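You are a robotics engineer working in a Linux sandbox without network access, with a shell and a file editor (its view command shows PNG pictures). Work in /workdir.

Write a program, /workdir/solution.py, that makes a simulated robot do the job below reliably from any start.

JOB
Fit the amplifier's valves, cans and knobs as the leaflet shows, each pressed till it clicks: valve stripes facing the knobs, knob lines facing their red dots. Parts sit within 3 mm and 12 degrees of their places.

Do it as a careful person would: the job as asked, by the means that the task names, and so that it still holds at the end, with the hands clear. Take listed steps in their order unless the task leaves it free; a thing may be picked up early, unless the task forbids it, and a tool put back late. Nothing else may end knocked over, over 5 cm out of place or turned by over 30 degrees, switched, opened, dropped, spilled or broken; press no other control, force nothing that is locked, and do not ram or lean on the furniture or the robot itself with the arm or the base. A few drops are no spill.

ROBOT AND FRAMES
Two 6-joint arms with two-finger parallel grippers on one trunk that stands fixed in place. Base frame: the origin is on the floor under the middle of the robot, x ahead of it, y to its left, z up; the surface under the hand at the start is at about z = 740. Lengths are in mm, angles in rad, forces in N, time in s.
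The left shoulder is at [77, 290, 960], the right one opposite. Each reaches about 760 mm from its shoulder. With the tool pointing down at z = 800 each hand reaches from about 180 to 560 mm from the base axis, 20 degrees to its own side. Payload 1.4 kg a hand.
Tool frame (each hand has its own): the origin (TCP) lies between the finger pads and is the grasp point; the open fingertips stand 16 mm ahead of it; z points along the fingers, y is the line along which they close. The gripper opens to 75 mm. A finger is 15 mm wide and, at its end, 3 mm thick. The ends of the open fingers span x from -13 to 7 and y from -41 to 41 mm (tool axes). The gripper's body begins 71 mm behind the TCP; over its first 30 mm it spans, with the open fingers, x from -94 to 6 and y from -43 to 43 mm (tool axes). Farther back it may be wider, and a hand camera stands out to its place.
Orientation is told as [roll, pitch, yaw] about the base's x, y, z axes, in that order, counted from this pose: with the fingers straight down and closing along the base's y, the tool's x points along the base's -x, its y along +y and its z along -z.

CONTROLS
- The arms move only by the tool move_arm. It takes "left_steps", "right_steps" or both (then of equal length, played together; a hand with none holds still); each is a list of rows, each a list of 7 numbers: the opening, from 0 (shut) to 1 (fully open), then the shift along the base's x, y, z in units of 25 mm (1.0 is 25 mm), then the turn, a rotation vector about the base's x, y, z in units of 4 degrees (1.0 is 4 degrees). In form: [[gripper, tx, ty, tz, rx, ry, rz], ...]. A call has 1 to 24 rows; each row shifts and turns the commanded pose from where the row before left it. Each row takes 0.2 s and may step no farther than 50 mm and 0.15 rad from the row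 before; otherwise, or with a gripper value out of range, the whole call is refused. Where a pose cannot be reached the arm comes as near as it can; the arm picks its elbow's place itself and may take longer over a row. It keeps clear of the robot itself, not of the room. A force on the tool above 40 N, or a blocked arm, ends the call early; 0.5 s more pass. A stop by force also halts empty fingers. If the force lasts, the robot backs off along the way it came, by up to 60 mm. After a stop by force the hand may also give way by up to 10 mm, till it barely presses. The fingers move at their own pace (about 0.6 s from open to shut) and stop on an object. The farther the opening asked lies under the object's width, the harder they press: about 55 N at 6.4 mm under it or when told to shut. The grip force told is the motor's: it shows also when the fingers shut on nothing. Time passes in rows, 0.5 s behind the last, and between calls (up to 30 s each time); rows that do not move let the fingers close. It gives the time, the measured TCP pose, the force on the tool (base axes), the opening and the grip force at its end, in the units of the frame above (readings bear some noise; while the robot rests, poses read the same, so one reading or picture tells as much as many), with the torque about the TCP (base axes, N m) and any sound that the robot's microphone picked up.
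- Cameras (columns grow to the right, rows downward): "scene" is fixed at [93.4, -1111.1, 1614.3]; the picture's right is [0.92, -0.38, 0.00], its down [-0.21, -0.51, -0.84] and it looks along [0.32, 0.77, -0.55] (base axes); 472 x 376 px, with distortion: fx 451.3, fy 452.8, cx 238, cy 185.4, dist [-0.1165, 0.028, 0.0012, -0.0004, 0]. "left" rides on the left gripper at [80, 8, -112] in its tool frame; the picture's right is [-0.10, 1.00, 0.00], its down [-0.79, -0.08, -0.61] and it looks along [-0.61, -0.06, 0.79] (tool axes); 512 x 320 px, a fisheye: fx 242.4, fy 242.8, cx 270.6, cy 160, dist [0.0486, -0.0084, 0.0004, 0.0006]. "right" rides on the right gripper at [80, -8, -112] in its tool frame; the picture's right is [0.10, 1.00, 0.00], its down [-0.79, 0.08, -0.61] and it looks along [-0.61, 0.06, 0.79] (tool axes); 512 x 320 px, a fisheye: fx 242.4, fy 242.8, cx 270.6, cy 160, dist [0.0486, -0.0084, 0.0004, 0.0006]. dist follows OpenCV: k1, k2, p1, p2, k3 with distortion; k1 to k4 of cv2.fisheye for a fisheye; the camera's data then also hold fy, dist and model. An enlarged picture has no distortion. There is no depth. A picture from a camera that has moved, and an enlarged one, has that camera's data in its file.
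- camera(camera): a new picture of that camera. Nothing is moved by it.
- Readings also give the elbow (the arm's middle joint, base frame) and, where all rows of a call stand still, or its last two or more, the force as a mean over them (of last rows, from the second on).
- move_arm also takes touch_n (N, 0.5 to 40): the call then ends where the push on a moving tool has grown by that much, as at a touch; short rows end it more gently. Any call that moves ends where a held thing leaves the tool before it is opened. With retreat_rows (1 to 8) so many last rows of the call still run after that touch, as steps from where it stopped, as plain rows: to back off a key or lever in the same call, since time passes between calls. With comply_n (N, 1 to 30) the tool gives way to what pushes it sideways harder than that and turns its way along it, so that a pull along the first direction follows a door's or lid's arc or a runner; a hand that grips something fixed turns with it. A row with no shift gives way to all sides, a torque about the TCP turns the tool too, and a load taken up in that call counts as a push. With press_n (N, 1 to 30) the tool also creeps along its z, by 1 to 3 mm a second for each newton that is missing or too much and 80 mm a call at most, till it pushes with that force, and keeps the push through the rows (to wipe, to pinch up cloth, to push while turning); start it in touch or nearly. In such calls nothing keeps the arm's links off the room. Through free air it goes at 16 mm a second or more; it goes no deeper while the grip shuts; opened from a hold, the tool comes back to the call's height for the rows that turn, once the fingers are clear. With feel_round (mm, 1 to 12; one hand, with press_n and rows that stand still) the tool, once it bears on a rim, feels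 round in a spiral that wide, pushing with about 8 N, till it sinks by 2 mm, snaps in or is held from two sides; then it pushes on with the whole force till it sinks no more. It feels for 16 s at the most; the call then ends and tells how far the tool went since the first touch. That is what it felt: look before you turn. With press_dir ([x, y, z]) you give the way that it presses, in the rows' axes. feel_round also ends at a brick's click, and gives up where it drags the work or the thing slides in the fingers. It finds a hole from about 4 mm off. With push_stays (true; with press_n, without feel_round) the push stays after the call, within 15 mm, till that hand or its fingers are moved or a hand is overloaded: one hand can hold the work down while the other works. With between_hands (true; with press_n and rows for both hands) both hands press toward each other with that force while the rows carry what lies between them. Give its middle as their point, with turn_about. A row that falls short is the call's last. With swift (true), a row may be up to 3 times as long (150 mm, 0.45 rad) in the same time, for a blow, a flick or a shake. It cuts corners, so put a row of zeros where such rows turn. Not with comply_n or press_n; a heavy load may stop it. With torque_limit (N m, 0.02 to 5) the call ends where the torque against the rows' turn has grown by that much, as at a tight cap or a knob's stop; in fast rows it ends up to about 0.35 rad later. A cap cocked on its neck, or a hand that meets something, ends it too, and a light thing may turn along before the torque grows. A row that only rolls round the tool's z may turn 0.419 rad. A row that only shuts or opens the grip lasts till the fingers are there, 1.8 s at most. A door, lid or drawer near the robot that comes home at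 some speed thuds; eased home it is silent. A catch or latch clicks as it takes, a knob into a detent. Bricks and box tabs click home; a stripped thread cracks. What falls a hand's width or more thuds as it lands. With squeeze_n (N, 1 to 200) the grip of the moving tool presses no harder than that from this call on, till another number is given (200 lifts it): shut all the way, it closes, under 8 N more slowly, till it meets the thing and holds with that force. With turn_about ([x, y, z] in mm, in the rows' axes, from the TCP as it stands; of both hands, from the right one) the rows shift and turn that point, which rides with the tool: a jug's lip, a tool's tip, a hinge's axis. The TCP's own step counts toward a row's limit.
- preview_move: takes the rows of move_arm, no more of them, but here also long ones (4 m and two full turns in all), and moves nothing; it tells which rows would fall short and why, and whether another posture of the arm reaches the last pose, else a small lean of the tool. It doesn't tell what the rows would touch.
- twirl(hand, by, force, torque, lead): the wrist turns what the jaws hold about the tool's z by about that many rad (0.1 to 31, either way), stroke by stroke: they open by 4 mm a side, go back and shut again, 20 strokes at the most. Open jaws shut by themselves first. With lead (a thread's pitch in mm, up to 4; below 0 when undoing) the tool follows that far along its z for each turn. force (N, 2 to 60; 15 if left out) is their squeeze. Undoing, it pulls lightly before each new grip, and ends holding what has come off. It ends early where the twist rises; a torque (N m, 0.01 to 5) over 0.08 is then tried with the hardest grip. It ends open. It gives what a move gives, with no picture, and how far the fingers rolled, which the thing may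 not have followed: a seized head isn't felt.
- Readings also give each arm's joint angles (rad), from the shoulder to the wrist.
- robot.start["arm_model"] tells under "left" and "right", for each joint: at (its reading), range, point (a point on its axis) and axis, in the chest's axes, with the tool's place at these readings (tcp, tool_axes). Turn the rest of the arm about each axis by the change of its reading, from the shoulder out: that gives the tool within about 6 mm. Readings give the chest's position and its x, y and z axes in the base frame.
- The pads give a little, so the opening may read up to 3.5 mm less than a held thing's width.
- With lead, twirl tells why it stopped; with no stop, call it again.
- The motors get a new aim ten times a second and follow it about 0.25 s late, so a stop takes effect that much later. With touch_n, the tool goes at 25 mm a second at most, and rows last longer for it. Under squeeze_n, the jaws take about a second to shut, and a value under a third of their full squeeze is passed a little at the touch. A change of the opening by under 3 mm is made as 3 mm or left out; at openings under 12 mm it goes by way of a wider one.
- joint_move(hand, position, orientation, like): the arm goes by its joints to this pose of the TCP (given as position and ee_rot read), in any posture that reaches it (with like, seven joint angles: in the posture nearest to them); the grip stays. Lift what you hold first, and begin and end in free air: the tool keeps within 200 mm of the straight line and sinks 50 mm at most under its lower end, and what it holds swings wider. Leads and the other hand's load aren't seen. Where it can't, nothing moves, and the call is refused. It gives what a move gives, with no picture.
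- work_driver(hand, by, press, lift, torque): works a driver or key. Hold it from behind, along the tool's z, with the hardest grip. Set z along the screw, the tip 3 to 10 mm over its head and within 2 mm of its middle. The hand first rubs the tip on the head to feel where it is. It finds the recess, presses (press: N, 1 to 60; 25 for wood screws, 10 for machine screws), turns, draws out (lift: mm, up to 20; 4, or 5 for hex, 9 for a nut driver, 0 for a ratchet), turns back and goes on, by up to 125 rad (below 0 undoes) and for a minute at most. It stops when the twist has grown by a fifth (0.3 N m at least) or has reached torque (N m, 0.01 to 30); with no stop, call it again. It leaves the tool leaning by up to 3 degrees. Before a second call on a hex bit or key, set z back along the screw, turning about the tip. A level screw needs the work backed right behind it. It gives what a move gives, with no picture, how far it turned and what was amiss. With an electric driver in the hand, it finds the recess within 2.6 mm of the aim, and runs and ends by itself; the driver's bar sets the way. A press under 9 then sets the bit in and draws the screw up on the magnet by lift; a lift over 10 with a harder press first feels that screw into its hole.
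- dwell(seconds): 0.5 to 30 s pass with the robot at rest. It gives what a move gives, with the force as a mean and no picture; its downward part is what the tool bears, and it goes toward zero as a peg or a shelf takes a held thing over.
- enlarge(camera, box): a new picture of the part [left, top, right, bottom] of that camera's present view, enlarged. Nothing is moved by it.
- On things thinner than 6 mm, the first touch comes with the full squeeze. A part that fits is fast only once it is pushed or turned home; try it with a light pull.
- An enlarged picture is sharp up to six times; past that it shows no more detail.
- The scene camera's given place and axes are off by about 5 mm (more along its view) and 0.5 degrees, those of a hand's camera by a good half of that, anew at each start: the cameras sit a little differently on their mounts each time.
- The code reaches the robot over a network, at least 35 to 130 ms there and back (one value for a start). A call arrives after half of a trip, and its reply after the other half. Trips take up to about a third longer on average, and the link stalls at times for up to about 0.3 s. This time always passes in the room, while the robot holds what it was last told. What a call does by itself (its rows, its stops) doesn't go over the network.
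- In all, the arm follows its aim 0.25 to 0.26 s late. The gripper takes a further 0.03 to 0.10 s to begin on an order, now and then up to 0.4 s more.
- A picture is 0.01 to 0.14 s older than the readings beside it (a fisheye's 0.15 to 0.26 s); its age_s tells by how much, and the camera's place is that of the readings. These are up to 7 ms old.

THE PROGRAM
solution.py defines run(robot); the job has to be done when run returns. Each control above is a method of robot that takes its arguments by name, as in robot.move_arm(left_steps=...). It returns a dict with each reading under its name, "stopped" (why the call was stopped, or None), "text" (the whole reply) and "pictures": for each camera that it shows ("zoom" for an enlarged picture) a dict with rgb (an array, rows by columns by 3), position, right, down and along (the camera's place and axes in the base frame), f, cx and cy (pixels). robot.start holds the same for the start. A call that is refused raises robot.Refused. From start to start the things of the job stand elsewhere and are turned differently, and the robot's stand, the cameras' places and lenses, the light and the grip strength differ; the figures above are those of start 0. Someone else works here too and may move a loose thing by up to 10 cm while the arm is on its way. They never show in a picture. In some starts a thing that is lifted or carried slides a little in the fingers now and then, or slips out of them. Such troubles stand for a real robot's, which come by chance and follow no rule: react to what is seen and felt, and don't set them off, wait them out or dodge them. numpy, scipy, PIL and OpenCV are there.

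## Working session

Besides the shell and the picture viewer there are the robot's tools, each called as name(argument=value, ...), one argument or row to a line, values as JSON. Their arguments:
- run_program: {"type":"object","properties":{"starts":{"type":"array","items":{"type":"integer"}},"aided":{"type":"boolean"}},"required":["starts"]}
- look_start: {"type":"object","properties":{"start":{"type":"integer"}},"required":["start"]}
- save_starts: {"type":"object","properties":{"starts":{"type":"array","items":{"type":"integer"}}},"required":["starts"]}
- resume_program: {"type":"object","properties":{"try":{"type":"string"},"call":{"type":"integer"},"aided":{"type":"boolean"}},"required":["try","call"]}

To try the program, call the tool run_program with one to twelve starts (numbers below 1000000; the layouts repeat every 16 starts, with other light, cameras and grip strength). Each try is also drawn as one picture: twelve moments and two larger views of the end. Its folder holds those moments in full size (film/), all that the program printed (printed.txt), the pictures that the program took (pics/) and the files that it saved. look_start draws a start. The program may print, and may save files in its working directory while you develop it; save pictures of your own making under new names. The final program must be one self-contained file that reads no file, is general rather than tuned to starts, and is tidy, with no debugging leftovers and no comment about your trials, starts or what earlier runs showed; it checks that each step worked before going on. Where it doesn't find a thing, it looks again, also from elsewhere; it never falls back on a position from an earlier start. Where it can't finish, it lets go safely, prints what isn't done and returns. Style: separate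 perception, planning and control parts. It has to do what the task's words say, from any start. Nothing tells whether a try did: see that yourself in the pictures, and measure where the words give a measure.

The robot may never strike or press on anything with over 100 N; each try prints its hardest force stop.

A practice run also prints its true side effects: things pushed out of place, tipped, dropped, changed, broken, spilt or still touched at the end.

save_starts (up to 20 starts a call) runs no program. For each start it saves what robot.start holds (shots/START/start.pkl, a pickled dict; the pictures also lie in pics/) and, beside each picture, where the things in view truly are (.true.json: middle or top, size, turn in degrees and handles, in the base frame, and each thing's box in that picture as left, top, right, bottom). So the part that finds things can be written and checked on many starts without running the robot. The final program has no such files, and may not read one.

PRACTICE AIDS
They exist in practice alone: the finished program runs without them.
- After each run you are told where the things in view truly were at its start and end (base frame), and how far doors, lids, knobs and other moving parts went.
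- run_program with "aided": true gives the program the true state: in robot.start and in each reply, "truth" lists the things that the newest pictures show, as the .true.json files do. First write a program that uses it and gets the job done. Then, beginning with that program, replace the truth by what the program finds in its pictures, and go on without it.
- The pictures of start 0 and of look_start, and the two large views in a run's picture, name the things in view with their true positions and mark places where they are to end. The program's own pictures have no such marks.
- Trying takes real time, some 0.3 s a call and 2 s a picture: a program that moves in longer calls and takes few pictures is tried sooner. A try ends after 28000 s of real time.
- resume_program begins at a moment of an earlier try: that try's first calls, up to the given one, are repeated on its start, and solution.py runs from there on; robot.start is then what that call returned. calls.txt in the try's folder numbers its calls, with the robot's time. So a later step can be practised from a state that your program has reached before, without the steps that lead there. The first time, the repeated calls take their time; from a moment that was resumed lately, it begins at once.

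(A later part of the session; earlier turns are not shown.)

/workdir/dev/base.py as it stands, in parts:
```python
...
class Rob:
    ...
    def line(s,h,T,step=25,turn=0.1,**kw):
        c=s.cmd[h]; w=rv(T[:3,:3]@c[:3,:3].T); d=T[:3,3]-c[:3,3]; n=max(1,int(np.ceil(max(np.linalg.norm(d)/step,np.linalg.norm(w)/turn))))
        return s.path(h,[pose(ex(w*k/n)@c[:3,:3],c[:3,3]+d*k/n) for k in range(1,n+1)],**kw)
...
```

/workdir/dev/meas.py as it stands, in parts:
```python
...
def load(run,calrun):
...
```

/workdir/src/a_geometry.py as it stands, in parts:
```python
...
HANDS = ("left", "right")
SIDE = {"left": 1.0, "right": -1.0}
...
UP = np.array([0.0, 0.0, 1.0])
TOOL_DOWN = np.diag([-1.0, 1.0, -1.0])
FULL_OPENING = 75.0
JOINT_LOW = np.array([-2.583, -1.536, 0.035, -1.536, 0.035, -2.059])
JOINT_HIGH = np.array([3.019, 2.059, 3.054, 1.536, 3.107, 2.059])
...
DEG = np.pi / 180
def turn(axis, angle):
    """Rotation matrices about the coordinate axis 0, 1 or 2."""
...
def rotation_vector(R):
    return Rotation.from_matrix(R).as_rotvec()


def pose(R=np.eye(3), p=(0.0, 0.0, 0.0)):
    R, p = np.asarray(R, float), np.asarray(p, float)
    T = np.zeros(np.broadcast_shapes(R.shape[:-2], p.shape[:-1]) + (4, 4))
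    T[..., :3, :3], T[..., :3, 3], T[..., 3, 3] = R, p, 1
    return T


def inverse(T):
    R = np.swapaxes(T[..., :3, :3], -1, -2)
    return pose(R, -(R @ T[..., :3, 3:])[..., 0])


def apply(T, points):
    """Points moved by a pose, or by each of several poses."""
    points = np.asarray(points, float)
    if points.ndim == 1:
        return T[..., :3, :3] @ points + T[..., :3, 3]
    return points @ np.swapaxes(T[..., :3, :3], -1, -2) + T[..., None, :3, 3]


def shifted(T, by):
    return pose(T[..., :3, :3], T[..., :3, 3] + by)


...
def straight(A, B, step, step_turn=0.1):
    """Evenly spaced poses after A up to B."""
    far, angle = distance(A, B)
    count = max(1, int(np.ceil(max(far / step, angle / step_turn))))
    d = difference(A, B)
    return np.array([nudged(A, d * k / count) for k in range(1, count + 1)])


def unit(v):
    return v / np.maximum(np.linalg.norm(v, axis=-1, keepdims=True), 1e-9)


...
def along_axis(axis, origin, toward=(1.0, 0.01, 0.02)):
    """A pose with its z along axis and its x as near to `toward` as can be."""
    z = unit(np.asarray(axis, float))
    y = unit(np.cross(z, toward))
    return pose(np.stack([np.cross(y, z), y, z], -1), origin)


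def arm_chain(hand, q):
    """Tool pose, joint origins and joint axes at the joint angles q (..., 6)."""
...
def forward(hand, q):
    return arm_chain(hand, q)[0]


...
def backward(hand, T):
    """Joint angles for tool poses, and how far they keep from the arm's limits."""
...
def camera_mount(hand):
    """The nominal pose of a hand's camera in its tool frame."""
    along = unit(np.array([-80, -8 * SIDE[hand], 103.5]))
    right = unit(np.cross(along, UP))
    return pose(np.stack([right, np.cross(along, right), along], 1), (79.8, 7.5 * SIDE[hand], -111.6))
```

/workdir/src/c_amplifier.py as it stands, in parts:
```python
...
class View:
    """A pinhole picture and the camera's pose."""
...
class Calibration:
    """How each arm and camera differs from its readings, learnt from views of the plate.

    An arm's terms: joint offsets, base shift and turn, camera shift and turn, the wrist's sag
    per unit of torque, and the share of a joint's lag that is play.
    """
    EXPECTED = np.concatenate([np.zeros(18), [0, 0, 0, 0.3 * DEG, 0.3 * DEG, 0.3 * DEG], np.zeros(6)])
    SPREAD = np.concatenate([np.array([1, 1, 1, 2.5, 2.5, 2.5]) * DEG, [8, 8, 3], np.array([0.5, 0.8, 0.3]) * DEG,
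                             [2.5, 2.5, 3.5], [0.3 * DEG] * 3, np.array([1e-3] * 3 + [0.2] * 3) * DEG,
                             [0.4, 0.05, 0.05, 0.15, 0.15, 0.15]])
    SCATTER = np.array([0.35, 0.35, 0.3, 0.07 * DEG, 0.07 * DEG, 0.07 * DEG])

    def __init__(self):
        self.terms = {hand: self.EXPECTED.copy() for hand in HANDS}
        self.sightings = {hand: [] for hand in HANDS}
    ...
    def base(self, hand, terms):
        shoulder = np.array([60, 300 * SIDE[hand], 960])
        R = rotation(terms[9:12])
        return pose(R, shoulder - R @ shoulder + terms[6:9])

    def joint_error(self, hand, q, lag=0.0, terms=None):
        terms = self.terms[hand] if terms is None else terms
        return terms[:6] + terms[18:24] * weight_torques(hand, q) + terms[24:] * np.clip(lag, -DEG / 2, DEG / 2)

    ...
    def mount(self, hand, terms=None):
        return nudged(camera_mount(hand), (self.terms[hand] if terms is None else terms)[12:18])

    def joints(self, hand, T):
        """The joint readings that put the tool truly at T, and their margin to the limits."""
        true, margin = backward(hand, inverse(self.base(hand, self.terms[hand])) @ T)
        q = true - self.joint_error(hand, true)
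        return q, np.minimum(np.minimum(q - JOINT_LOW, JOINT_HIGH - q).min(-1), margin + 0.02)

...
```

View /workdir/view/a.png

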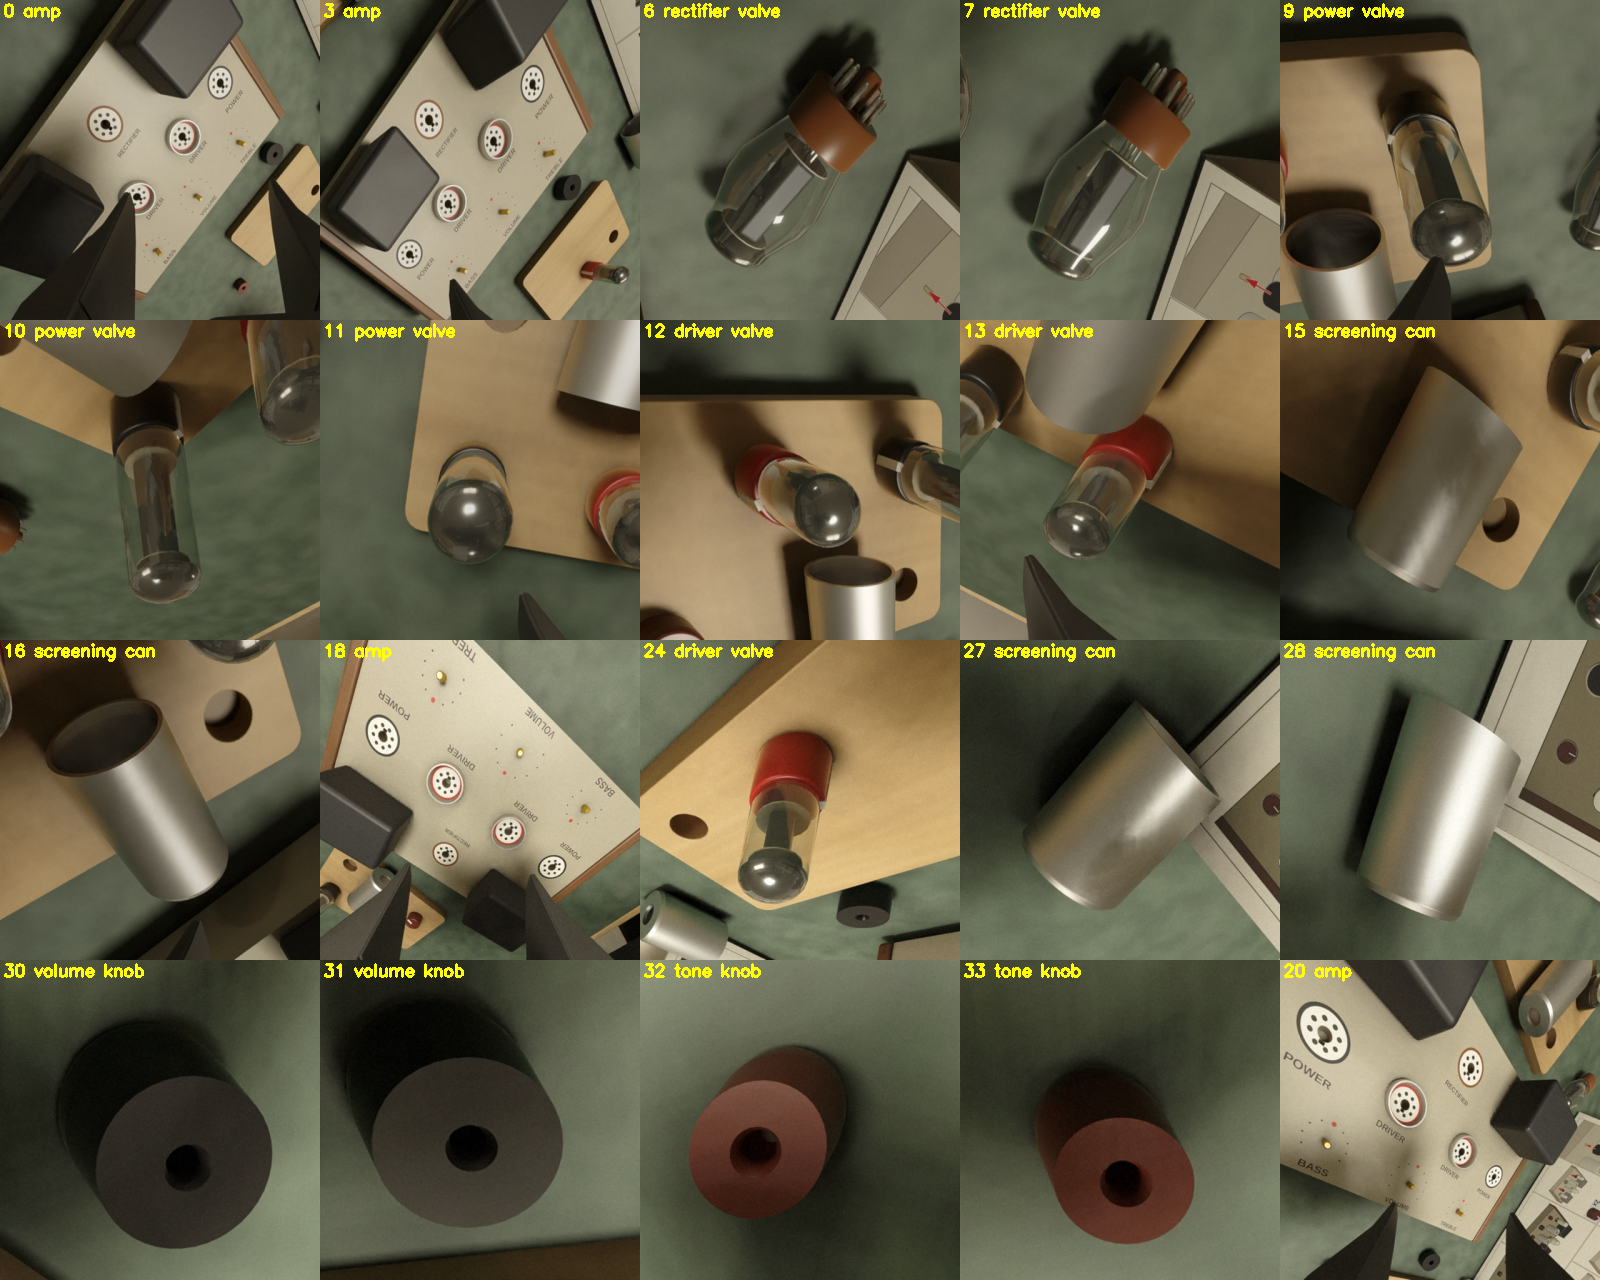

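```bash
cd /workdir; python3 - <<'E'
import pickle,numpy as np
L=pickle.load(open(f'runs/007_start2/log.pkl','rb')); e=L[8]
print({k:v for k,v in e['read'].items() if 'left' in k}); print({k:v for k,v in e['pic'].items() if k!='rgb'})
print(e['truth'][:2] if e['truth'] else None)
E
cat runs/009_start10/out.txt | head -60; cat runs/008_start10/*.txt | head -50
```

```text
{'left_position': [644.0, 174.9, 886.2], 'left_ee_rot': [0.763, -0.178, -2.086], 'left_ft_force': [1.2, -0.6, 0.7], 'left_mean force': [2.31, -0.72, -0.68], 'left_wrist_torque': [-0.01, -0.04, 0.04], 'left_gripper_width': 75.1, 'left_gripper_force': 0.1, 'left_joint angles': [0.183, 0.731, 0.0, 1.433, 0.267, 1.218, -1.698], 'left_elbow': [253.1, 263.9, 1155.9], "left joints allow a turn about the tool's z of": [0.349, -3.84]}
{'position': array([628.6, 291.8, 957.1]), 'right': array([ 0.6395, -0.3326,  0.6932]), 'down': array([-0.7638, -0.3785,  0.5229]), 'along': array([ 0.0884, -0.8638, -0.4961]), 'f': 721.8, 'cx': 579.9, 'cy': 613.2, 'age_s': 0.195}
[{'name': 'valve amplifier', 'centre': [441.0, 1.0, 796.0], 'size': [304.0, 202.0, 113.0], 'yaw': -3.0, 'tilt': 0, 'foot_top_z': [740.0, 853.0]}, {'name': 'rectifier valve', 'centre': [660.0, 191.0, 759.0], 'size': [39.0, 39.0, 98.0], 'yaw': 124.0, 'tilt': 84, 'foot_top_z': [730.0, 787.0]}]
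[0. 0. 0. 0. 0. 0.] [-0.05 -0.57  0.01  0.2   0.24 -0.03]
[0.01 0.   0.   0.   0.   0.  ] [-0.04 -0.57  0.03  0.18  0.21 -0.13]
[0.02 0.   0.   0.   0.   0.  ] [-0.03 -0.42 -0.17  0.4   0.22 -0.13]
[0.03 0.   0.   0.   0.   0.  ] [-0.03 -0.42 -0.17  0.4   0.22 -0.13]
[0.05 0.   0.   0.   0.   0.  ] [-0.03 -0.43 -0.13  0.37  0.22 -0.13]
[0.1 0.  0.  0.  0.  0. ] [-0.01 -0.43 -0.12  0.37  0.23 -0.12]
[0.15 0.   0.   0.   0.   0.  ] [ 0.17 -0.36 -0.06  0.29  0.29  0.05]
[0.2 0.  0.  0.  0.  0. ] [ 0.17 -0.36 -0.06  0.29  0.29  0.05]
[0.25 0.   0.   0.   0.   0.  ] [ 0.17 -0.36 -0.06  0.29  0.29  0.05]
[0.3 0.  0.  0.  0.  0. ] [ 0.31 -0.4   0.06  0.21  0.29  0.19]
[0.35 0.   0.   0.   0.   0.  ] [ 0.34 -0.32 -0.16  0.28  0.25 -0.06]
[0.4 0.  0.  0.  0.  0. ] [ 0.34 -0.32 -0.16  0.28  0.25 -0.06]
[0.45 0.   0.   0.   0.   0.  ] [ 0.37 -0.34 -0.12  0.28  0.26 -0.03]
[0.5 0.  0.  0.  0.  0. ] [ 0.37 -0.33 -0.11  0.25  0.26 -0.03]
[0.55 0.   0.   0.   0.   0.  ] [ 0.54 -0.34 -0.05  0.2   0.28  0.03]
[0.6 0.  0.  0.  0.  0. ] [ 0.55 -0.35  0.07 -0.03  0.28  0.04]
[0.6 0.1 0.  0.  0.  0. ] [ 0.47 -0.2  -0.01  0.08  0.2  -0.04]
[0.6 0.2 0.  0.  0.  0. ] [ 0.46 -0.24  0.11 -0.11  0.19 -0.04]
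[0.6 0.3 0.  0.  0.  0. ] [ 0.5  -0.12  0.18 -0.3   0.21 -0.01]
[0.6 0.4 0.  0.  0.  0. ] [ 0.5  -0.12  0.18 -0.3   0.21 -0.01]
[0.6 0.5 0.  0.  0.  0. ] [ 0.5  -0.12  0.19 -0.32  0.21 -0.01]
[0.6 0.6 0.  0.  0.  0. ] [ 0.37  0.39  0.17 -0.04 -0.03 -0.05]
[0.6 0.7 0.  0.  0.  0. ] [ 0.38  0.41  0.14 -0.03 -0.02 -0.03]
[0.6 0.8 0.  0.  0.  0. ] [ 0.37  0.47  0.16 -0.04 -0.08 -0.04]
[0.6 0.9 0.  0.  0.  0. ] [ 0.32  0.75  0.21 -0.15 -0.04  0.01]
[0.6 1.  0.  0.  0.  0. ] [ 0.38  0.73  0.19 -0.1  -0.06 -0.04]
765 [332.4, 329.0, 768.0] [0.6, -0.8, 0.6] [-0.07  0.4   0.55 -0.63  0.27  0.04] [ 0.26 -0.23 -0.28 -0.08 -0.16  0.02]
755 [332.3, 329.3, 757.7] [-0.3, 0.4, 1.2] [-0.07  0.19  0.52 -0.61  0.27  0.04] [-0.11 -0.24 -0.02  0.13  0.07 -0.03]
750 [332.7, 328.9, 754.5] [0.3, -0.7, 4.6] [-0.07  0.62  0.67 -1.08  0.27  0.04] [ 0.18 -1.23 -0.67  0.13 -0.07  0.05]
745 [332.7, 329.7, 754.2] [-1.5, -0.9, 6.9] [ 0.04  1.4   0.79 -1.88  0.27  0.04] [ 0.18 -1.49 -0.21  0.61 -0.1   0.06]
740 [332.8, 329.5, 753.7] [-2.0, -1.0, 9.8] [ 0.04  2.21  0.9  -2.84  0.27  0.04] [ 0.2  -2.13 -0.33  0.86 -0.1   0.06]
735 [332.8, 329.7, 753.2] [-3.0, -0.9, 14.3] [ 0.04  2.96  1.09 -4.02  0.27  0.16] [ 0.14 -3.1  -0.47  1.26 -0.02  0.06]
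730 [332.8, 329.7, 752.7] [-2.1, -0.2, 18.9] [ 0.04  3.67  1.32 -5.02  0.27  0.16] [-0.02 -4.42 -1.36  1.3   0.06  0.02]
725 [332.7, 329.5, 752.0] [-2.3, -0.4, 22.2] [ 0.04  4.34  1.65 -6.3   0.27  0.04] [ 0.04 -5.25 -1.67  1.48  0.03  0.02]
720 [332.7, 329.5, 751.5] [-3.2, -1.3, 25.9] [ 0.04  5.07  1.77 -7.39  0.27  0.04] [ 0.27 -5.95 -1.62  1.93 -0.11  0.05]
710 [332.6, 329.7, 749.9] [-0.3, -0.7, 32.8] [  0.04   6.06   2.65 -10.22   0.22   0.04] [ 0.18 -8.29 -3.54  1.69 -0.07  0.04]
700 [329.3, 330.6, 754.8] [-0.1, -0.1, 3.5] [-0.02 -0.01  0.04 -0.01 -0.05 -0.02] [ 0.03 -0.79 -0.28  0.28  0.07 -0.  ]
720 [329.6, 331.2, 750.8] [2.3, 0.9, 31.3] [ 0.04  4.5   2.29 -8.47 -0.3   0.21] [-0.16 -8.34 -4.46  1.06  0.24 -0.05]
740 [330.7, 330.8, 752.9] [3.8, 1.6, 16.9] [-0.07  1.4   1.7  -4.21 -0.3   0.21] [-0.29 -5.03 -3.58 -0.07  0.28 -0.1 ]
760 [330.4, 330.2, 754.8] [1.7, 2.3, 2.5] [-0.13 -1.09  0.06  0.89 -0.3   0.04] [-0.55 -0.99 -1.09 -0.31  0.33 -0.12]
780 [330.3, 330.3, 770.2] [0.3, -0.6, -1.4] [-0.07 -1.39 -0.8   2.46 -0.18 -0.13] [ 0.18  0.29  0.06 -0.13 -0.05  0.02]1 3.2 s move_arm
2 4.0 s move_arm
3 4.7 s move_arm
4 5.5 s move_arm
5 6.3 s move_arm
6 7.1 s move_arm
7 7.9 s move_arm
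8 8.7 s move_arm
9 9.5 s move_arm
10 10.2 s move_arm
11 11.0 s move_arm
12 11.8 s move_arm
13 12.6 s move_arm
14 13.4 s move_arm
15 14.2 s move_arm
16 15.0 s move_arm
17 15.7 s move_arm
18 16.5 s move_arm
19 17.3 s move_arm
20 18.1 s move_arm
21 18.9 s move_arm
22 19.7 s move_arm
23 20.7 s move_arm
24 21.4 s move_arm
25 22.2 s move_arm
26 23.0 s move_arm
27 23.8 s move_arm
28 24.6 s move_arm
[0. 0. 0. 0. 0. 0.] [-0.05 -0.57  0.01  0.2   0.24 -0.03] [-0.05 -0.33 -0.3  -0.07  0.03  0.01]
[0. 0. 0. 0. 0. 0.] [-0.04 -0.57  0.03  0.18  0.21 -0.13] [ 0.    0.06 -0.03 -0.03  0.01 -0.04]
[0. 0. 0. 0. 0. 0.] [-0.04 -0.57  0.03  0.18  0.21 -0.13] [-0.02 -0.12 -0.24 -0.13  0.   -0.04]
[0.2 0.2 0.2 0.2 0.2 0.2] [ 0.09 -0.11  0.28  0.44  0.31  0.07] [-0.01  0.43  0.93  0.52 -0.01  0.03]
[0.4 0.4 0.4 0.4 0.4 0.4] [0.4  0.08 0.4  0.41 0.45 0.25] [-0.62 -0.25 -0.53 -0.29  0.26 -0.15]
[0.6 0.6 0.6 0.6 0.6 0.6] [0.43 0.26 0.45 0.47 0.43 0.26] [ 0.09 -0.55 -1.14 -0.73 -0.05 -0.02]
[0.8 0.8 0.8 0.8 0.8 0.8] [0.69 0.55 0.84 0.57 0.61 0.44] [-0.28 -0.15 -0.13 -0.03  0.08 -0.03]
[1. 1. 1. 1. 1. 1.] [0.9  0.63 1.23 0.62 0.79 0.9 ] [-0.13  0.59  1.58  0.97  0.02  0.03]
[1.2 1.2 1.2 1.2 1.2 1.2] [1.19 0.76 1.3  0.86 1.21 1.05] [-0.1  -0.27  0.13  0.26  0.03 -0.  ]
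[1.4 1.4 1.4 1.4 1.4 1.4] [1.18 0.91 1.39 1.02 1.12 1.04] [-0.11 -0.43 -0.17  0.09  0.11 -0.08]
[1.6 1.6 1.6 1.6 1.6 1.6] [1.44 1.27 1.37 1.35 1.4  1.66] [-0.02 -0.11 -0.09 -0.05 -0.   -0.05]
[1.6 1.6 1.6 1.6 1.6 1.6] [1.46 1.27 1.37 1.35 1.41 1.68] [-0.14 -0.35 -0.2   0.04  0.07 -0.03]
[1.6 1.6 1.6 1.6 1.6 1.6] [1.45 1.25 1.4  1.35 1.41 1.68] [ 0.1  -0.36 -0.56 -0.31 -0.07  0.01]
[1.4 1.4 1.4 1.4 1.4 1.4] [1.23 1.19 1.41 1.28 1.37 1.57] [ 0.22  0.03 -0.72 -0.65 -0.11  0.04]
[1.2 1.2 1.2 1.2 1.2 1.2] [1.45 1.27 1.13 1.26 1.46 1.52] [-0.06 -0.09 -1.   -0.75  0.02 -0.01]
[1. 1. 1. 1. 1. 1.] [1.13 1.26 1.15 1.02 1.11 0.99] [ 0.24 -0.13 -0.09  0.   -0.11  0.08]
[0.8 0.8 0.8 0.8 0.8 0.8] [0.9  1.14 0.83 1.07 0.98 1.  ] [ 0.03  0.53 -0.06 -0.34  0.03  0.01]
[0.6 0.6 0.6 0.6 0.6 0.6] [0.71 1.02 0.72 0.5  0.88 0.88] [-0.12 -0.11 -0.27 -0.17  0.02  0.02]
[0.4 0.4 0.4 0.4 0.4 0.4] [0.62 0.94 0.46 0.56 0.75 0.54] [-0.2  -0.06 -0.8  -0.62  0.13 -0.05]
[0.2 0.2 0.2 0.2 0.2 0.2] [0.4  0.61 0.26 0.19 0.54 0.46] [ 0.23 -0.16 -0.62 -0.43 -0.08  0.05]
[0. 0. 0. 0. 0. 0.] [0.09 0.42 0.28 0.1  0.07 0.33] [ 0.2   0.46  0.36  0.05 -0.07  0.08]
[-0.2 -0.2 -0.2 -0.2 -0.2 -0.2] [-0.05  0.12 -0.2  -0.21  0.06 -0.09] [ 0.15  0.85  2.21  1.42 -0.1   0.06]
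```

```bash
cd /workdir; cat > src/b_things.py <<'E'
# ======================================================================================
# The things of the job
# ======================================================================================

TABLE_Z = 740.0
BOARD_Z = 758.0
PLATE_Z = 795.0
SOCKETS = ((0, 62), (-108, -4), (108, -4), (-40, -6), (40, -6))
DIALS = ((0, -68, 21), (-82, -70, 16.5), (82, -70, 16.5))


@dataclass(eq=False)
class Kind:
    """A turned part. Its z is its axis, with z = 0 at the face that sits on the plate,
    and its x points to its stripe or line."""
    name: str
    pieces: tuple       # the profile of each convex piece, as rows of radius and height
    drums: tuple        # (radius, from height, to height) of cylinders that enclose it
    grips: tuple        # heights at which the fingers may hold it
    width: float        # its diameter there
    places: tuple       # where it belongs on the plate
    facing: float       # where its x must point on the plate, or None
    hover: float        # from this height above its seat it is clear of what it goes on

    @property
    def top(self):
        return self.drums[-1][2]

    @property
    def middle(self):
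        return np.array([0, 0, self.top / 2])

    @property
    def is_valve(self):
        return len(self.pieces) > 1


def valve(name, base, bulb, grips, places, hover):
    bulb = np.array(bulb, float)
    widest = bulb[:, 0].max()
    return Kind(name, (np.array([(15, 0), (15, base)], float), bulb),
                ((10, -14, 0), (15.5, 0, base), (widest, base, bulb[-1, 1])),
                grips, 2 * widest, places, -np.pi / 2, hover)


def knob(name, radius, places):
    profile = np.array([(radius, 0), (radius, 17), (radius - 1, 18)], float)
    return Kind(name, (profile,), ((radius, 0, 18),), (5, 8, 10, 13), 2 * radius, places, np.pi / 2, 18)


RECTIFIER = valve("rectifier valve", 20, [(13.5, 20), (19.5, 42), (19.5, 52), (14.3, 75), (10, 81), (5, 83.4), (0, 84)],
                  (43, 47, 51), SOCKETS[:1], 16)
POWER = valve("power valve", 20, [(14.7, 23), (14.7, 72), (12.7, 79), (7.4, 84.1), (0, 86)],
              (33, 44, 55, 65), SOCKETS[1:3], 16)
DRIVER = valve("driver valve", 18, [(13.5, 21), (13.5, 48), (11.7, 54), (6.8, 58.4), (0, 60)],
               (28, 35, 42), SOCKETS[3:], 26)
CAN = Kind("screening can", (np.array([(22, 0), (22, 66), (20, 69)], float),), ((22, 0, 69),),
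           (14, 28, 42, 56), 44, SOCKETS[3:], None, 63)
VOLUME = knob("volume knob", 17, (DIALS[0][:2],))
TONE = knob("tone knob", 12.5, (DIALS[1][:2], DIALS[2][:2]))
KINDS = (RECTIFIER, POWER, DRIVER, CAN, VOLUME, TONE)


@dataclass(eq=False)
class Solid:
    """A box, or a cylinder about its z, given by its middle and its half sizes."""
    pose: np.ndarray
    half: tuple
    round: bool = False

    def distance(self, points):
        x, y, z = np.abs(np.tensordot(self.pose[:3, :3].T, points - self.pose[:3, 3], (1, -1)))
        gaps = [np.hypot(x, y) - self.half[0]] if self.round else [x - self.half[0], y - self.half[1]]
        gaps.append(z - self.half[2])
        return np.sqrt(sum(np.maximum(gap, 0)**2 for gap in gaps)) + np.minimum(np.max(gaps, 0), 0)


def box(T, low, high):
    low, high = np.array(low, float), np.array(high, float)
    return Solid(T @ pose(p=(low + high) / 2), (high - low) / 2)


def drum(T, radius, low, high):
    return Solid(T @ pose(p=(0, 0, (low + high) / 2)), (radius, radius, (high - low) / 2), True)


def part_solids(kind, T):
    return [drum(T, *size) for size in kind.drums]


def amplifier_solids(T):
    solids = [box(T, (-152, -101, -55), (152, 101, 0))]
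    solids += [box(T, (x - 39, 37, 0), (x + 39, 97, 58)) for x in (-92.5, 92.5)]
    solids += [drum(T @ pose(p=(x, y, 0)), 19, 0, 10) for x, y in DRIVER.places]
    return solids + [drum(T @ pose(p=(x, y, 0)), 4, 0, 15) for x, y, _ in DIALS]


def board_solid(T):
    return box(T, (-65, -100, -18), (65, 100, 0))


def seat(kind, place, amplifier):
    """The pose of a part that is home."""
    return amplifier @ pose(turn(2, kind.facing or 0.0), (*place, 0))


E
cat > src/e_planning.py <<'E'
# ======================================================================================
# Planning: room around the arms, paths, viewpoints and grasps
# ======================================================================================

FINGER = np.array([
    (6, 14, 2), (2, 14, 2), (-2, 14, 2), (5.7, 9, 2.3), (-6, 9, 2.3), (5.3, 3, 2.7), (-2, 3, 2.7), (-10, 2, 2.7),
    (5, -4, 3.2), (-5, -5, 3.3), (-15, -5, 3.3), (4, -12, 4.3), (-8, -13, 4.5), (-21, -13, 4.5),
    (2, -22, 6.3), (-13, -23, 6.5), (-28, -23, 6.5), (0, -33, 9.5), (-19, -34, 9.5), (-37, -34, 9),
    (-3, -49, 13.5), (-26, -49, 13.5), (-48, -49, 12), (-68, -54, 10), (-86, -57, 9)], float)
PALM = np.array([(x, y, -77, 18) for x in (-2, -30, -56, -82) for y in (-30, 0, 30)]
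                + [(-44, 0, z, 36) for z in (-105, -135, -165)] + [(-82, 0, -98, 20)]
                + [(x, 0, -122, 14) for x in (0, 22, 44, 64)], float)
FIXED_SOLIDS = [box(np.eye(4), (-500, -1500, 0), (1500, 1500, TABLE_Z)),
                box(np.eye(4), (-200, -400, 0), (125, 400, 950))]


def hand_balls(hand, opening):
    """Balls (x, y, z, radius) that cover a hand, in its tool frame."""
    x, z, r = FINGER.T
    fingers = [np.stack([x, side * (opening / 2 + r), z, r], 1) for side in (-1, 1)]
    sliders = [(x, side * (opening / 2 + 18), -69, 13) for x in (0, -28, -56, -84) for side in (-1, 1)]
    return np.vstack(fingers + [sliders, PALM, (87, 8 * SIDE[hand], -121, 26)])


def part_balls(kind, T):
    """Balls that roughly cover a part."""
    rows = [(*apply(T, (0, 0, z)), 1.15 * r) for r, low, high in kind.drums
            for z in np.linspace(low + min(r, high - low) / 2, high - min(r, high - low) / 2, int((high - low) / r) + 1)]
    return np.array(rows)


def arm_balls(calibration, hand, q, carried):
    """Centres and radii of balls that cover an arm at q, with those `carried` in its tool frame."""
    tool, points, axes = arm_chain(hand, q + calibration.joint_error(hand, q))
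    _, shoulder, elbow, wrist, neck, _ = np.moveaxis(points, -2, 0)
    crook = elbow + 55 * unit(np.cross(wrist - elbow, axes[..., 1, :]))
    motor = SIDE[hand] * axes[..., 4, :]
    links = [shoulder + (elbow - shoulder) * k for k in (0.2, 0.4, 0.6, 0.8, 1)]
    links += [crook + (wrist - crook) * k for k in (0, 0.2, 0.4, 0.6, 0.8, 1)]
    links += [0.85 * neck + 0.15 * wrist + motor * k for k in (0, 32, 60)]
    centres = np.concatenate([apply(tool, carried[:, :3]), np.stack(links, -2)], -2)
    return (apply(calibration.base(hand, calibration.terms[hand]), centres),
            np.concatenate([carried[:, 3], [55] * 6, [45] * 8]))


def ball_gap(a, a_radii, b, b_radii):
    """The least gap between two sets of balls."""
    square = np.sum(a**2, -1)[..., :, None] + np.sum(b**2, -1)[..., None, :] - 2 * a @ np.swapaxes(b, -1, -2)
    return np.min(np.sqrt(np.maximum(square, 0)) - a_radii[:, None] - b_radii, (-2, -1))


class Room:
    """What one arm must keep clear of: solids, and the other arm as balls."""
    FAR = 40.0

    def __init__(self, calibration, hand, solids, other_arm=None):
        self.calibration, self.hand, self.solids, self.other_arm = calibration, hand, FIXED_SOLIDS + solids, other_arm

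    def plus(self, solids):
        return Room(self.calibration, self.hand, self.solids[len(FIXED_SOLIDS):] + solids, self.other_arm)

    def gaps(self, centres, radii):
        """The gap between each ball and the solids, up to FAR."""
        gaps = np.full(centres.shape[:-1], self.FAR)
        radii = np.broadcast_to(radii, gaps.shape)
        for solid in self.solids:
            reach = np.abs(solid.pose[:3, :3]) @ solid.half + self.FAR / 2
            near = np.abs(centres[..., 2] - solid.pose[2, 3]) < reach[2] + radii
            for k in (0, 1):
                near &= np.abs(centres[..., k] - solid.pose[k, 3]) < reach[k] + radii
            gaps[near] = np.minimum(gaps[near], solid.distance(centres[near]) - radii[near])
        return gaps

    def clearance(self, q, carried):
        """The arm's least gap to anything, for each row of joint angles."""
        out = []
        for rows in np.array_split(q, len(q) // 200 + 1):
            centres, radii = arm_balls(self.calibration, self.hand, rows, carried)
            gap = self.gaps(centres, radii).min(-1, initial=self.FAR)
            if self.other_arm is not None:
                gap = np.minimum(gap, ball_gap(centres, radii, *self.other_arm))
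            out.append(gap)
        return np.concatenate(out)

    def rate(self, tools, carried, wanted=None):
        """Joint margin and clearance at tool poses; the clearance is -1 where they are out of reach."""
        q, margin = self.calibration.joints(self.hand, tools)
        within = margin > 0.03 if wanted is None else wanted & (margin > 0.03)
        gap = np.full(len(q), -1.0)
        gap[within] = self.clearance(q[within], carried)
        return margin, gap


def joint_travel(a, b):
    """About how far (mm) the hand moves between two postures."""
    return np.linalg.norm((b - a) * [480, 480, 400, 240, 190, 130], axis=-1)


def plan_path(room, start, goal, carried, rng):
    """Postures from start to goal with clear straight runs between them, or None."""
    ends = room.clearance(np.array([start, goal]), carried)

    def clear(a, b):
        q = np.linspace(a, b, int(joint_travel(a, b) / 10) + 2)
        needed = np.minimum(ends[0] + 0.12 * joint_travel(start, q), ends[1] + 0.12 * joint_travel(goal, q))
        return np.all(room.clearance(q, carried) >= np.minimum(needed - 1, 16))

    if clear(start, goal):
        return [start, goal]
    trees = [[[start]], [[goal]]]
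    for attempt in range(500):
        grown, other = trees[attempt % 2], trees[1 - attempt % 2]
        aim = start + rng.uniform() * (goal - start) + rng.normal(size=6) * [0.25, 0.3, 0.3, 0.4, 0.4, 0.5]
        aim = np.clip(aim - [0, 0.3, 0, 0, 0, 0], JOINT_LOW + [0, 0.5, 0.5, 0.1, 0.3, 0.1], JOINT_HIGH - [0, 0, 0.4, 0.1, 0.3, 0.1])
        branch = min(grown, key=lambda path: joint_travel(path[-1], aim))
        aim = branch[-1] + (aim - branch[-1]) * min(1, rng.uniform(40, 250) / joint_travel(branch[-1], aim))
        if not clear(branch[-1], aim):
            continue
        grown.append(branch + [aim])
        meets = min(other, key=lambda path: joint_travel(path[-1], aim))
        if clear(aim, meets[-1]):
            path = branch + [aim] + meets[::-1]
            path = path[::-1] if attempt % 2 else path
            short, i = [start], 0
            while i < len(path) - 1:
                i = next(j for j in range(len(path) - 1, i, -1) if j == i + 1 or clear(path[i], path[j]))
                short.append(path[i])
            return short
    return None


def viewpoints(room, target, distances, carried, rng, steepest=90, flattest=25, count=6000):
    """Clear postures whose camera sees the target past the fingers, and the camera's place in each."""
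    azimuth = rng.uniform(-np.pi, np.pi, count)
    height = rng.uniform(np.sin(flattest * DEG), np.sin(steepest * DEG), count)
    outward = np.stack([np.cos(azimuth) * np.sqrt(1 - height**2), np.sin(azimuth) * np.sqrt(1 - height**2), height], 1)
    sight = along_axis(-outward, target + outward * rng.uniform(*distances, (count, 1)))
    aside = turn(2, rng.uniform(-np.pi, np.pi, count)) @ turn(1, rng.uniform(-0.3, 0.3, count)) \
        @ turn(0, rng.uniform(-0.4, -0.2, count))
    cameras = sight @ pose(aside)
    tools = cameras @ inverse(room.calibration.mount(room.hand))
    q, margin = room.calibration.joints(room.hand, tools)
    good = np.flatnonzero((margin > 0.08) & (np.abs(q[:, 4] - np.pi / 2) < 1.1))[:500]
    good = good[room.clearance(q[good], carried) > 16]
    return q[good], cameras[good, :3, 3]


PAD = np.array([1.0, 0.0, 6.0])
ROLLS = 24


def grasps_of(kind):
    """Tool poses in a part's frame, by roll about its axis (first index), pitch and height."""
    pitch, height = np.meshgrid(np.arange(-180, 180, 15) * DEG, kind.grips)
    pad = PAD + (3 * UP if kind.top < 20 else 0)
    level = pose(turn(1, pitch.ravel()) @ TOOL_DOWN, height.reshape(-1, 1) * UP) @ pose(p=-pad)
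    return pose(turn(2, np.arange(ROLLS) * 2 * np.pi / ROLLS))[:, None] @ level


def gap_cost(gap):
    return np.where(gap > 1.5, 8 / np.maximum(gap, 1.5)**1.5, np.inf)


def open_width(kind):
    return kind.width + 14


def backed_off(tools, by):
    return tools @ pose(p=-by * UP)


def stay_cost(room, kind, part, grasps, lift):
    """The cost of each grasp for taking a part from a pose, or for leaving it there:
    the open hand moves along its fingers, and the shut hand straight up."""
    tools = (part @ grasps).reshape(-1, 4, 4)
    beside = room.plus(part_solids(kind, part))
    opened, shut = hand_balls(room.hand, open_width(kind)), hand_balls(room.hand, kind.width)
    margin, gap = beside.rate(tools, opened)
    for space, poses, carried in ((beside, backed_off(tools, 20), opened), (beside, backed_off(tools, 45), opened),
                                  (room, shifted(tools, lift / 2 * UP), shut), (room, shifted(tools, lift * UP), shut)):
        more = space.rate(poses, carried, gap > 1.5)
        margin, gap = np.minimum(margin, more[0]), np.minimum(gap, more[1])
    return (gap_cost(gap) + 0.04 / np.maximum(margin, 0.03)).reshape(grasps.shape[:-2])


E
python3 - <<'E'
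import re
s=open('/workdir/src/a_geometry.py').read()
print(s.count('def along_axis'))
E
cat > src/f_control.py <<'E'
# ======================================================================================
# Control
# ======================================================================================

class Trouble(Exception):
    """A step did not work out."""


class Arms:
    """Drives the arms by their joints' readings, and takes calibrated pictures."""
    STICTION = np.array([0.1, 0.33, 0.12, 0.2, 0.2, 0.15]) * DEG
    FISHEYE = (np.array([[242.4, 0, 270.6], [0, 242.8, 160], [0, 0, 1]]), np.array([0.0486, -0.0084, 0.0004, 0.0006]))

    def __init__(self, robot, calibration):
        self.robot, self.calibration = robot, calibration
        self.reply = robot.start
        self.command = {hand: self.read_pose(hand) for hand in HANDS}
        self.opening = {hand: FULL_OPENING for hand in HANDS}
        self.sounds = []

    def read_pose(self, hand):
        R = Rotation.from_euler("xyz", self.reply[f"{hand}_ee_rot"]).as_matrix()
        return pose(R @ TOOL_DOWN, self.reply[f"{hand}_position"])

    def joints(self, hand):
        return backward(hand, self.read_pose(hand))[0]

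    def aim(self, hand):
        return backward(hand, self.command[hand])[0]

    def tool(self, hand):
        q = self.joints(hand)
        return self.calibration.tool(hand, q, self.aim(hand) - q)

    def width(self, hand):
        return self.reply[f"{hand}_gripper_width"]

    def force(self, hand):
        return np.array(self.reply.get(f"{hand}_mean force", self.reply[f"{hand}_ft_force"]), float)

    def play(self, hand, postures, rest=0, **options):
        """Commands one posture per row, then `rest` still rows. Raises Trouble at a stop."""
        poses = list(forward(hand, np.reshape(postures, (-1, 6))))
        poses += [poses[-1] if poses else self.command[hand]] * rest
        for first in range(0, len(poses), 24):
            rows = []
            for T in poses[first:first + 24]:
                before, self.command[hand] = self.command[hand], T
                rows.append([float(self.opening[hand] / FULL_OPENING), *((T[:3, 3] - before[:3, 3]) / 25).tolist(),
                             *(rotation_vector(T[:3, :3] @ before[:3, :3].T) / (4 * DEG)).tolist()])
            self.reply = self.robot.move_arm(**{f"{hand}_steps": rows}, **options)
            self.sounds += [line for line in self.reply["text"].splitlines() if "sound" in line]
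            if self.reply["stopped"]:
                self.command[hand] = self.read_pose(hand)
                raise Trouble(f"the {hand} arm stopped: {self.reply['stopped']}")

    def follow(self, hand, path, step=40.0, rest=0):
        """Moves through postures at up to `step` mm a row, gently at both ends."""
        path = np.vstack([self.aim(hand), *path])
        fine = np.vstack([np.linspace(a, b, 12, endpoint=False) for a, b in zip(path, path[1:])] + [path[-1]])
        far, angle = distance(forward(hand, fine[:-1]), forward(hand, fine[1:]))
        along = np.concatenate([[0], np.cumsum(np.maximum(far / step, angle / min(0.13, step / 150)) + 1e-9)])
        count = int(np.ceil(along[-1])) + 2
        speed = np.minimum(np.minimum(np.arange(count) + 1, np.arange(count, 0, -1)) / 3, 1)
        marks = np.cumsum(speed) / speed.sum() * along[-1]
        self.play(hand, np.stack([np.interp(marks, along, column) for column in fine.T], 1), rest)

    def slide(self, hand, T, step=15.0, rest=0):
        """Moves the tool in a straight line, leading each joint by its friction."""
        q, margin = self.calibration.joints(hand, straight(self.tool(hand), T, 8))
        if margin.min() < 0:
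            raise Trouble(f"the {hand} arm cannot reach along its way")
        heading = np.diff(np.vstack([self.joints(hand), q]), axis=0)
        self.follow(hand, q + self.STICTION * np.clip(heading / self.STICTION, -1, 1), step, rest)

    def settle(self, hand, T, tolerance, point=PAD, weights=(1, 1, 1), tries=10):
        """Corrects the command until a point of the tool is within tolerance of its place at T."""
        goal = self.calibration.joints(hand, T)[0]
        for _ in range(tries):
            tool = self.tool(hand)
            miss = apply(T, point) - apply(tool, point)
            if np.linalg.norm(miss * weights) < tolerance and distance(tool, T)[1] < 1.0 * DEG:
                return True
            error = goal - self.calibration.joints(hand, tool)[0]
            lag = self.aim(hand) - self.joints(hand)
            slack = np.maximum(self.STICTION - lag * np.sign(error), 0) * np.clip(error / (0.1 * DEG), -1, 1)
            self.play(hand, self.aim(hand) + np.clip(0.8 * error + 0.6 * slack, -0.015, 0.015), 1)
        return False

    def set_opening(self, hand, opening, **options):
        self.opening[hand] = min(opening, FULL_OPENING)
        self.play(hand, [], 2, **options)

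    def look(self, hand, target, radius):
        """An enlarged picture of the ball about the target."""
        x, y, z = apply(inverse(self.tool(hand) @ self.calibration.mount(hand)), target)
        z = max(z, 30)
        ends = np.array([[(x - radius, y), (x + radius, y), (x, y)]]) / z
        left, right, middle = cv2.fisheye.distortPoints(ends, *self.FISHEYE)[0]
        row = np.clip(middle[1], 5, 315)
        window = [np.clip(left[0], 0, 480), row - 4, np.clip(right[0], 32, 512), row + 4]
        picture = self.robot.enlarge(camera=hand, box=[int(round(v)) for v in window])["pictures"]["zoom"]
        axes = Rotation.from_matrix(np.array([picture["right"], picture["down"], picture["along"]]).T).as_matrix()
        q = backward(hand, pose(axes, picture["position"]) @ inverse(camera_mount(hand)))[0]
        view = View(picture, None)
        view.hand, view.q, view.lag, view.width = hand, q, self.aim(hand) - q, self.width(hand)
        self.calibration.place(view)
        return view


E
python3 - <<'E'
s=open('/workdir/src/c_amplifier.py').read()
s=s.replace('''    def joints(self, hand, T):''','''    def place(self, view):
        """Sets a view's camera pose from the readings that came with it."""
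        view.camera = self.tool(view.hand, view.q, view.lag) @ self.mount(view.hand)

    def joints(self, hand, T):''')
s=s.replace('''    EXPECTED = np.concatenate([np.zeros(18), [0, 0, 0, 0.3 * DEG, 0.3 * DEG, 0.3 * DEG], np.zeros(6)])''','''    EXPECTED = np.concatenate([np.zeros(10), [-0.7 * DEG], np.zeros(10), [0.3 * DEG] * 3, [-0.4], np.zeros(5)])''')
open('/workdir/src/c_amplifier.py','w').write(s)
E
python3 - <<'E'
import pickle,numpy as np
np.set_printoptions(precision=2,suppress=True,linewidth=170)
for r in ('005_start1','007_start2','007_start13'):
    t,p=pickle.load(open(f'/workdir/dev/cal_{r}.pkl','rb'))
    for h in t: x=t[h]; print(np.degrees(x[:6]),x[6:9],np.degrees(x[9:12]),x[12:15],np.degrees(x[15:18]),np.degrees(x[21:24]),x[24:])
E
```

```text
1
[ 0.34  0.6  -0.23 -3.33 -0.77  3.35] [-7.94  4.22 -0.55] [ 0.09 -0.79 -0.03] [ 0.81 -1.52  4.29] [0.03 0.14 0.02] [0.23 0.22 0.2 ] [-0.6  -0.02 -0.03 -0.07 -0.12 -0.07]
[-0.96  0.16  0.6   0.6  -1.94  0.28] [ 7.94 -4.22 -0.06] [-0.35 -0.5  -0.09] [ 1.34 -0.67  3.08] [-0.01 -0.1  -0.13] [0.26 0.38 0.13] [-0.69 -0.01 -0.01 -0.04 -0.19 -0.09]
[ 0.29  0.44  0.46 -1.41 -0.13 -1.76] [-1.25  0.03  0.66] [ 0.19 -0.87 -0.03] [ 0.61 -2.37 -3.53] [-0.16  0.13  0.1 ] [0.31 0.29 0.42] [-0.37  0.04 -0.01 -0.01 -0.06 -0.14]
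[0.08 0.88 0.05 0.   1.29 2.22] [ 1.25 -0.03  0.47] [-0.04 -0.8   0.01] [ 1.76 -2.77  1.63] [0.03 0.17 0.1 ] [0.33 0.25 0.27] [-0.46  0.    0.   -0.01 -0.13 -0.16]
[ 0.63  0.86  0.21  2.05  1.13 -2.91] [-2.28 -1.58 -1.44] [ 0.1  -1.05 -0.06] [-2.85 -1.48  1.46] [-0.08 -0.35 -0.11] [0.25 0.29 0.22] [-0.45 -0.01  0.01 -0.02  0.12 -0.03]
[ 0.26  0.35  0.78  3.36  1.36 -0.27] [2.28 1.58 0.34] [-0.25 -0.53  0.02] [0.8  1.55 3.15] [0.02 0.18 0.1 ] [0.31 0.35 0.24] [-0.56 -0.01  0.01  0.03 -0.15  0.03]
```

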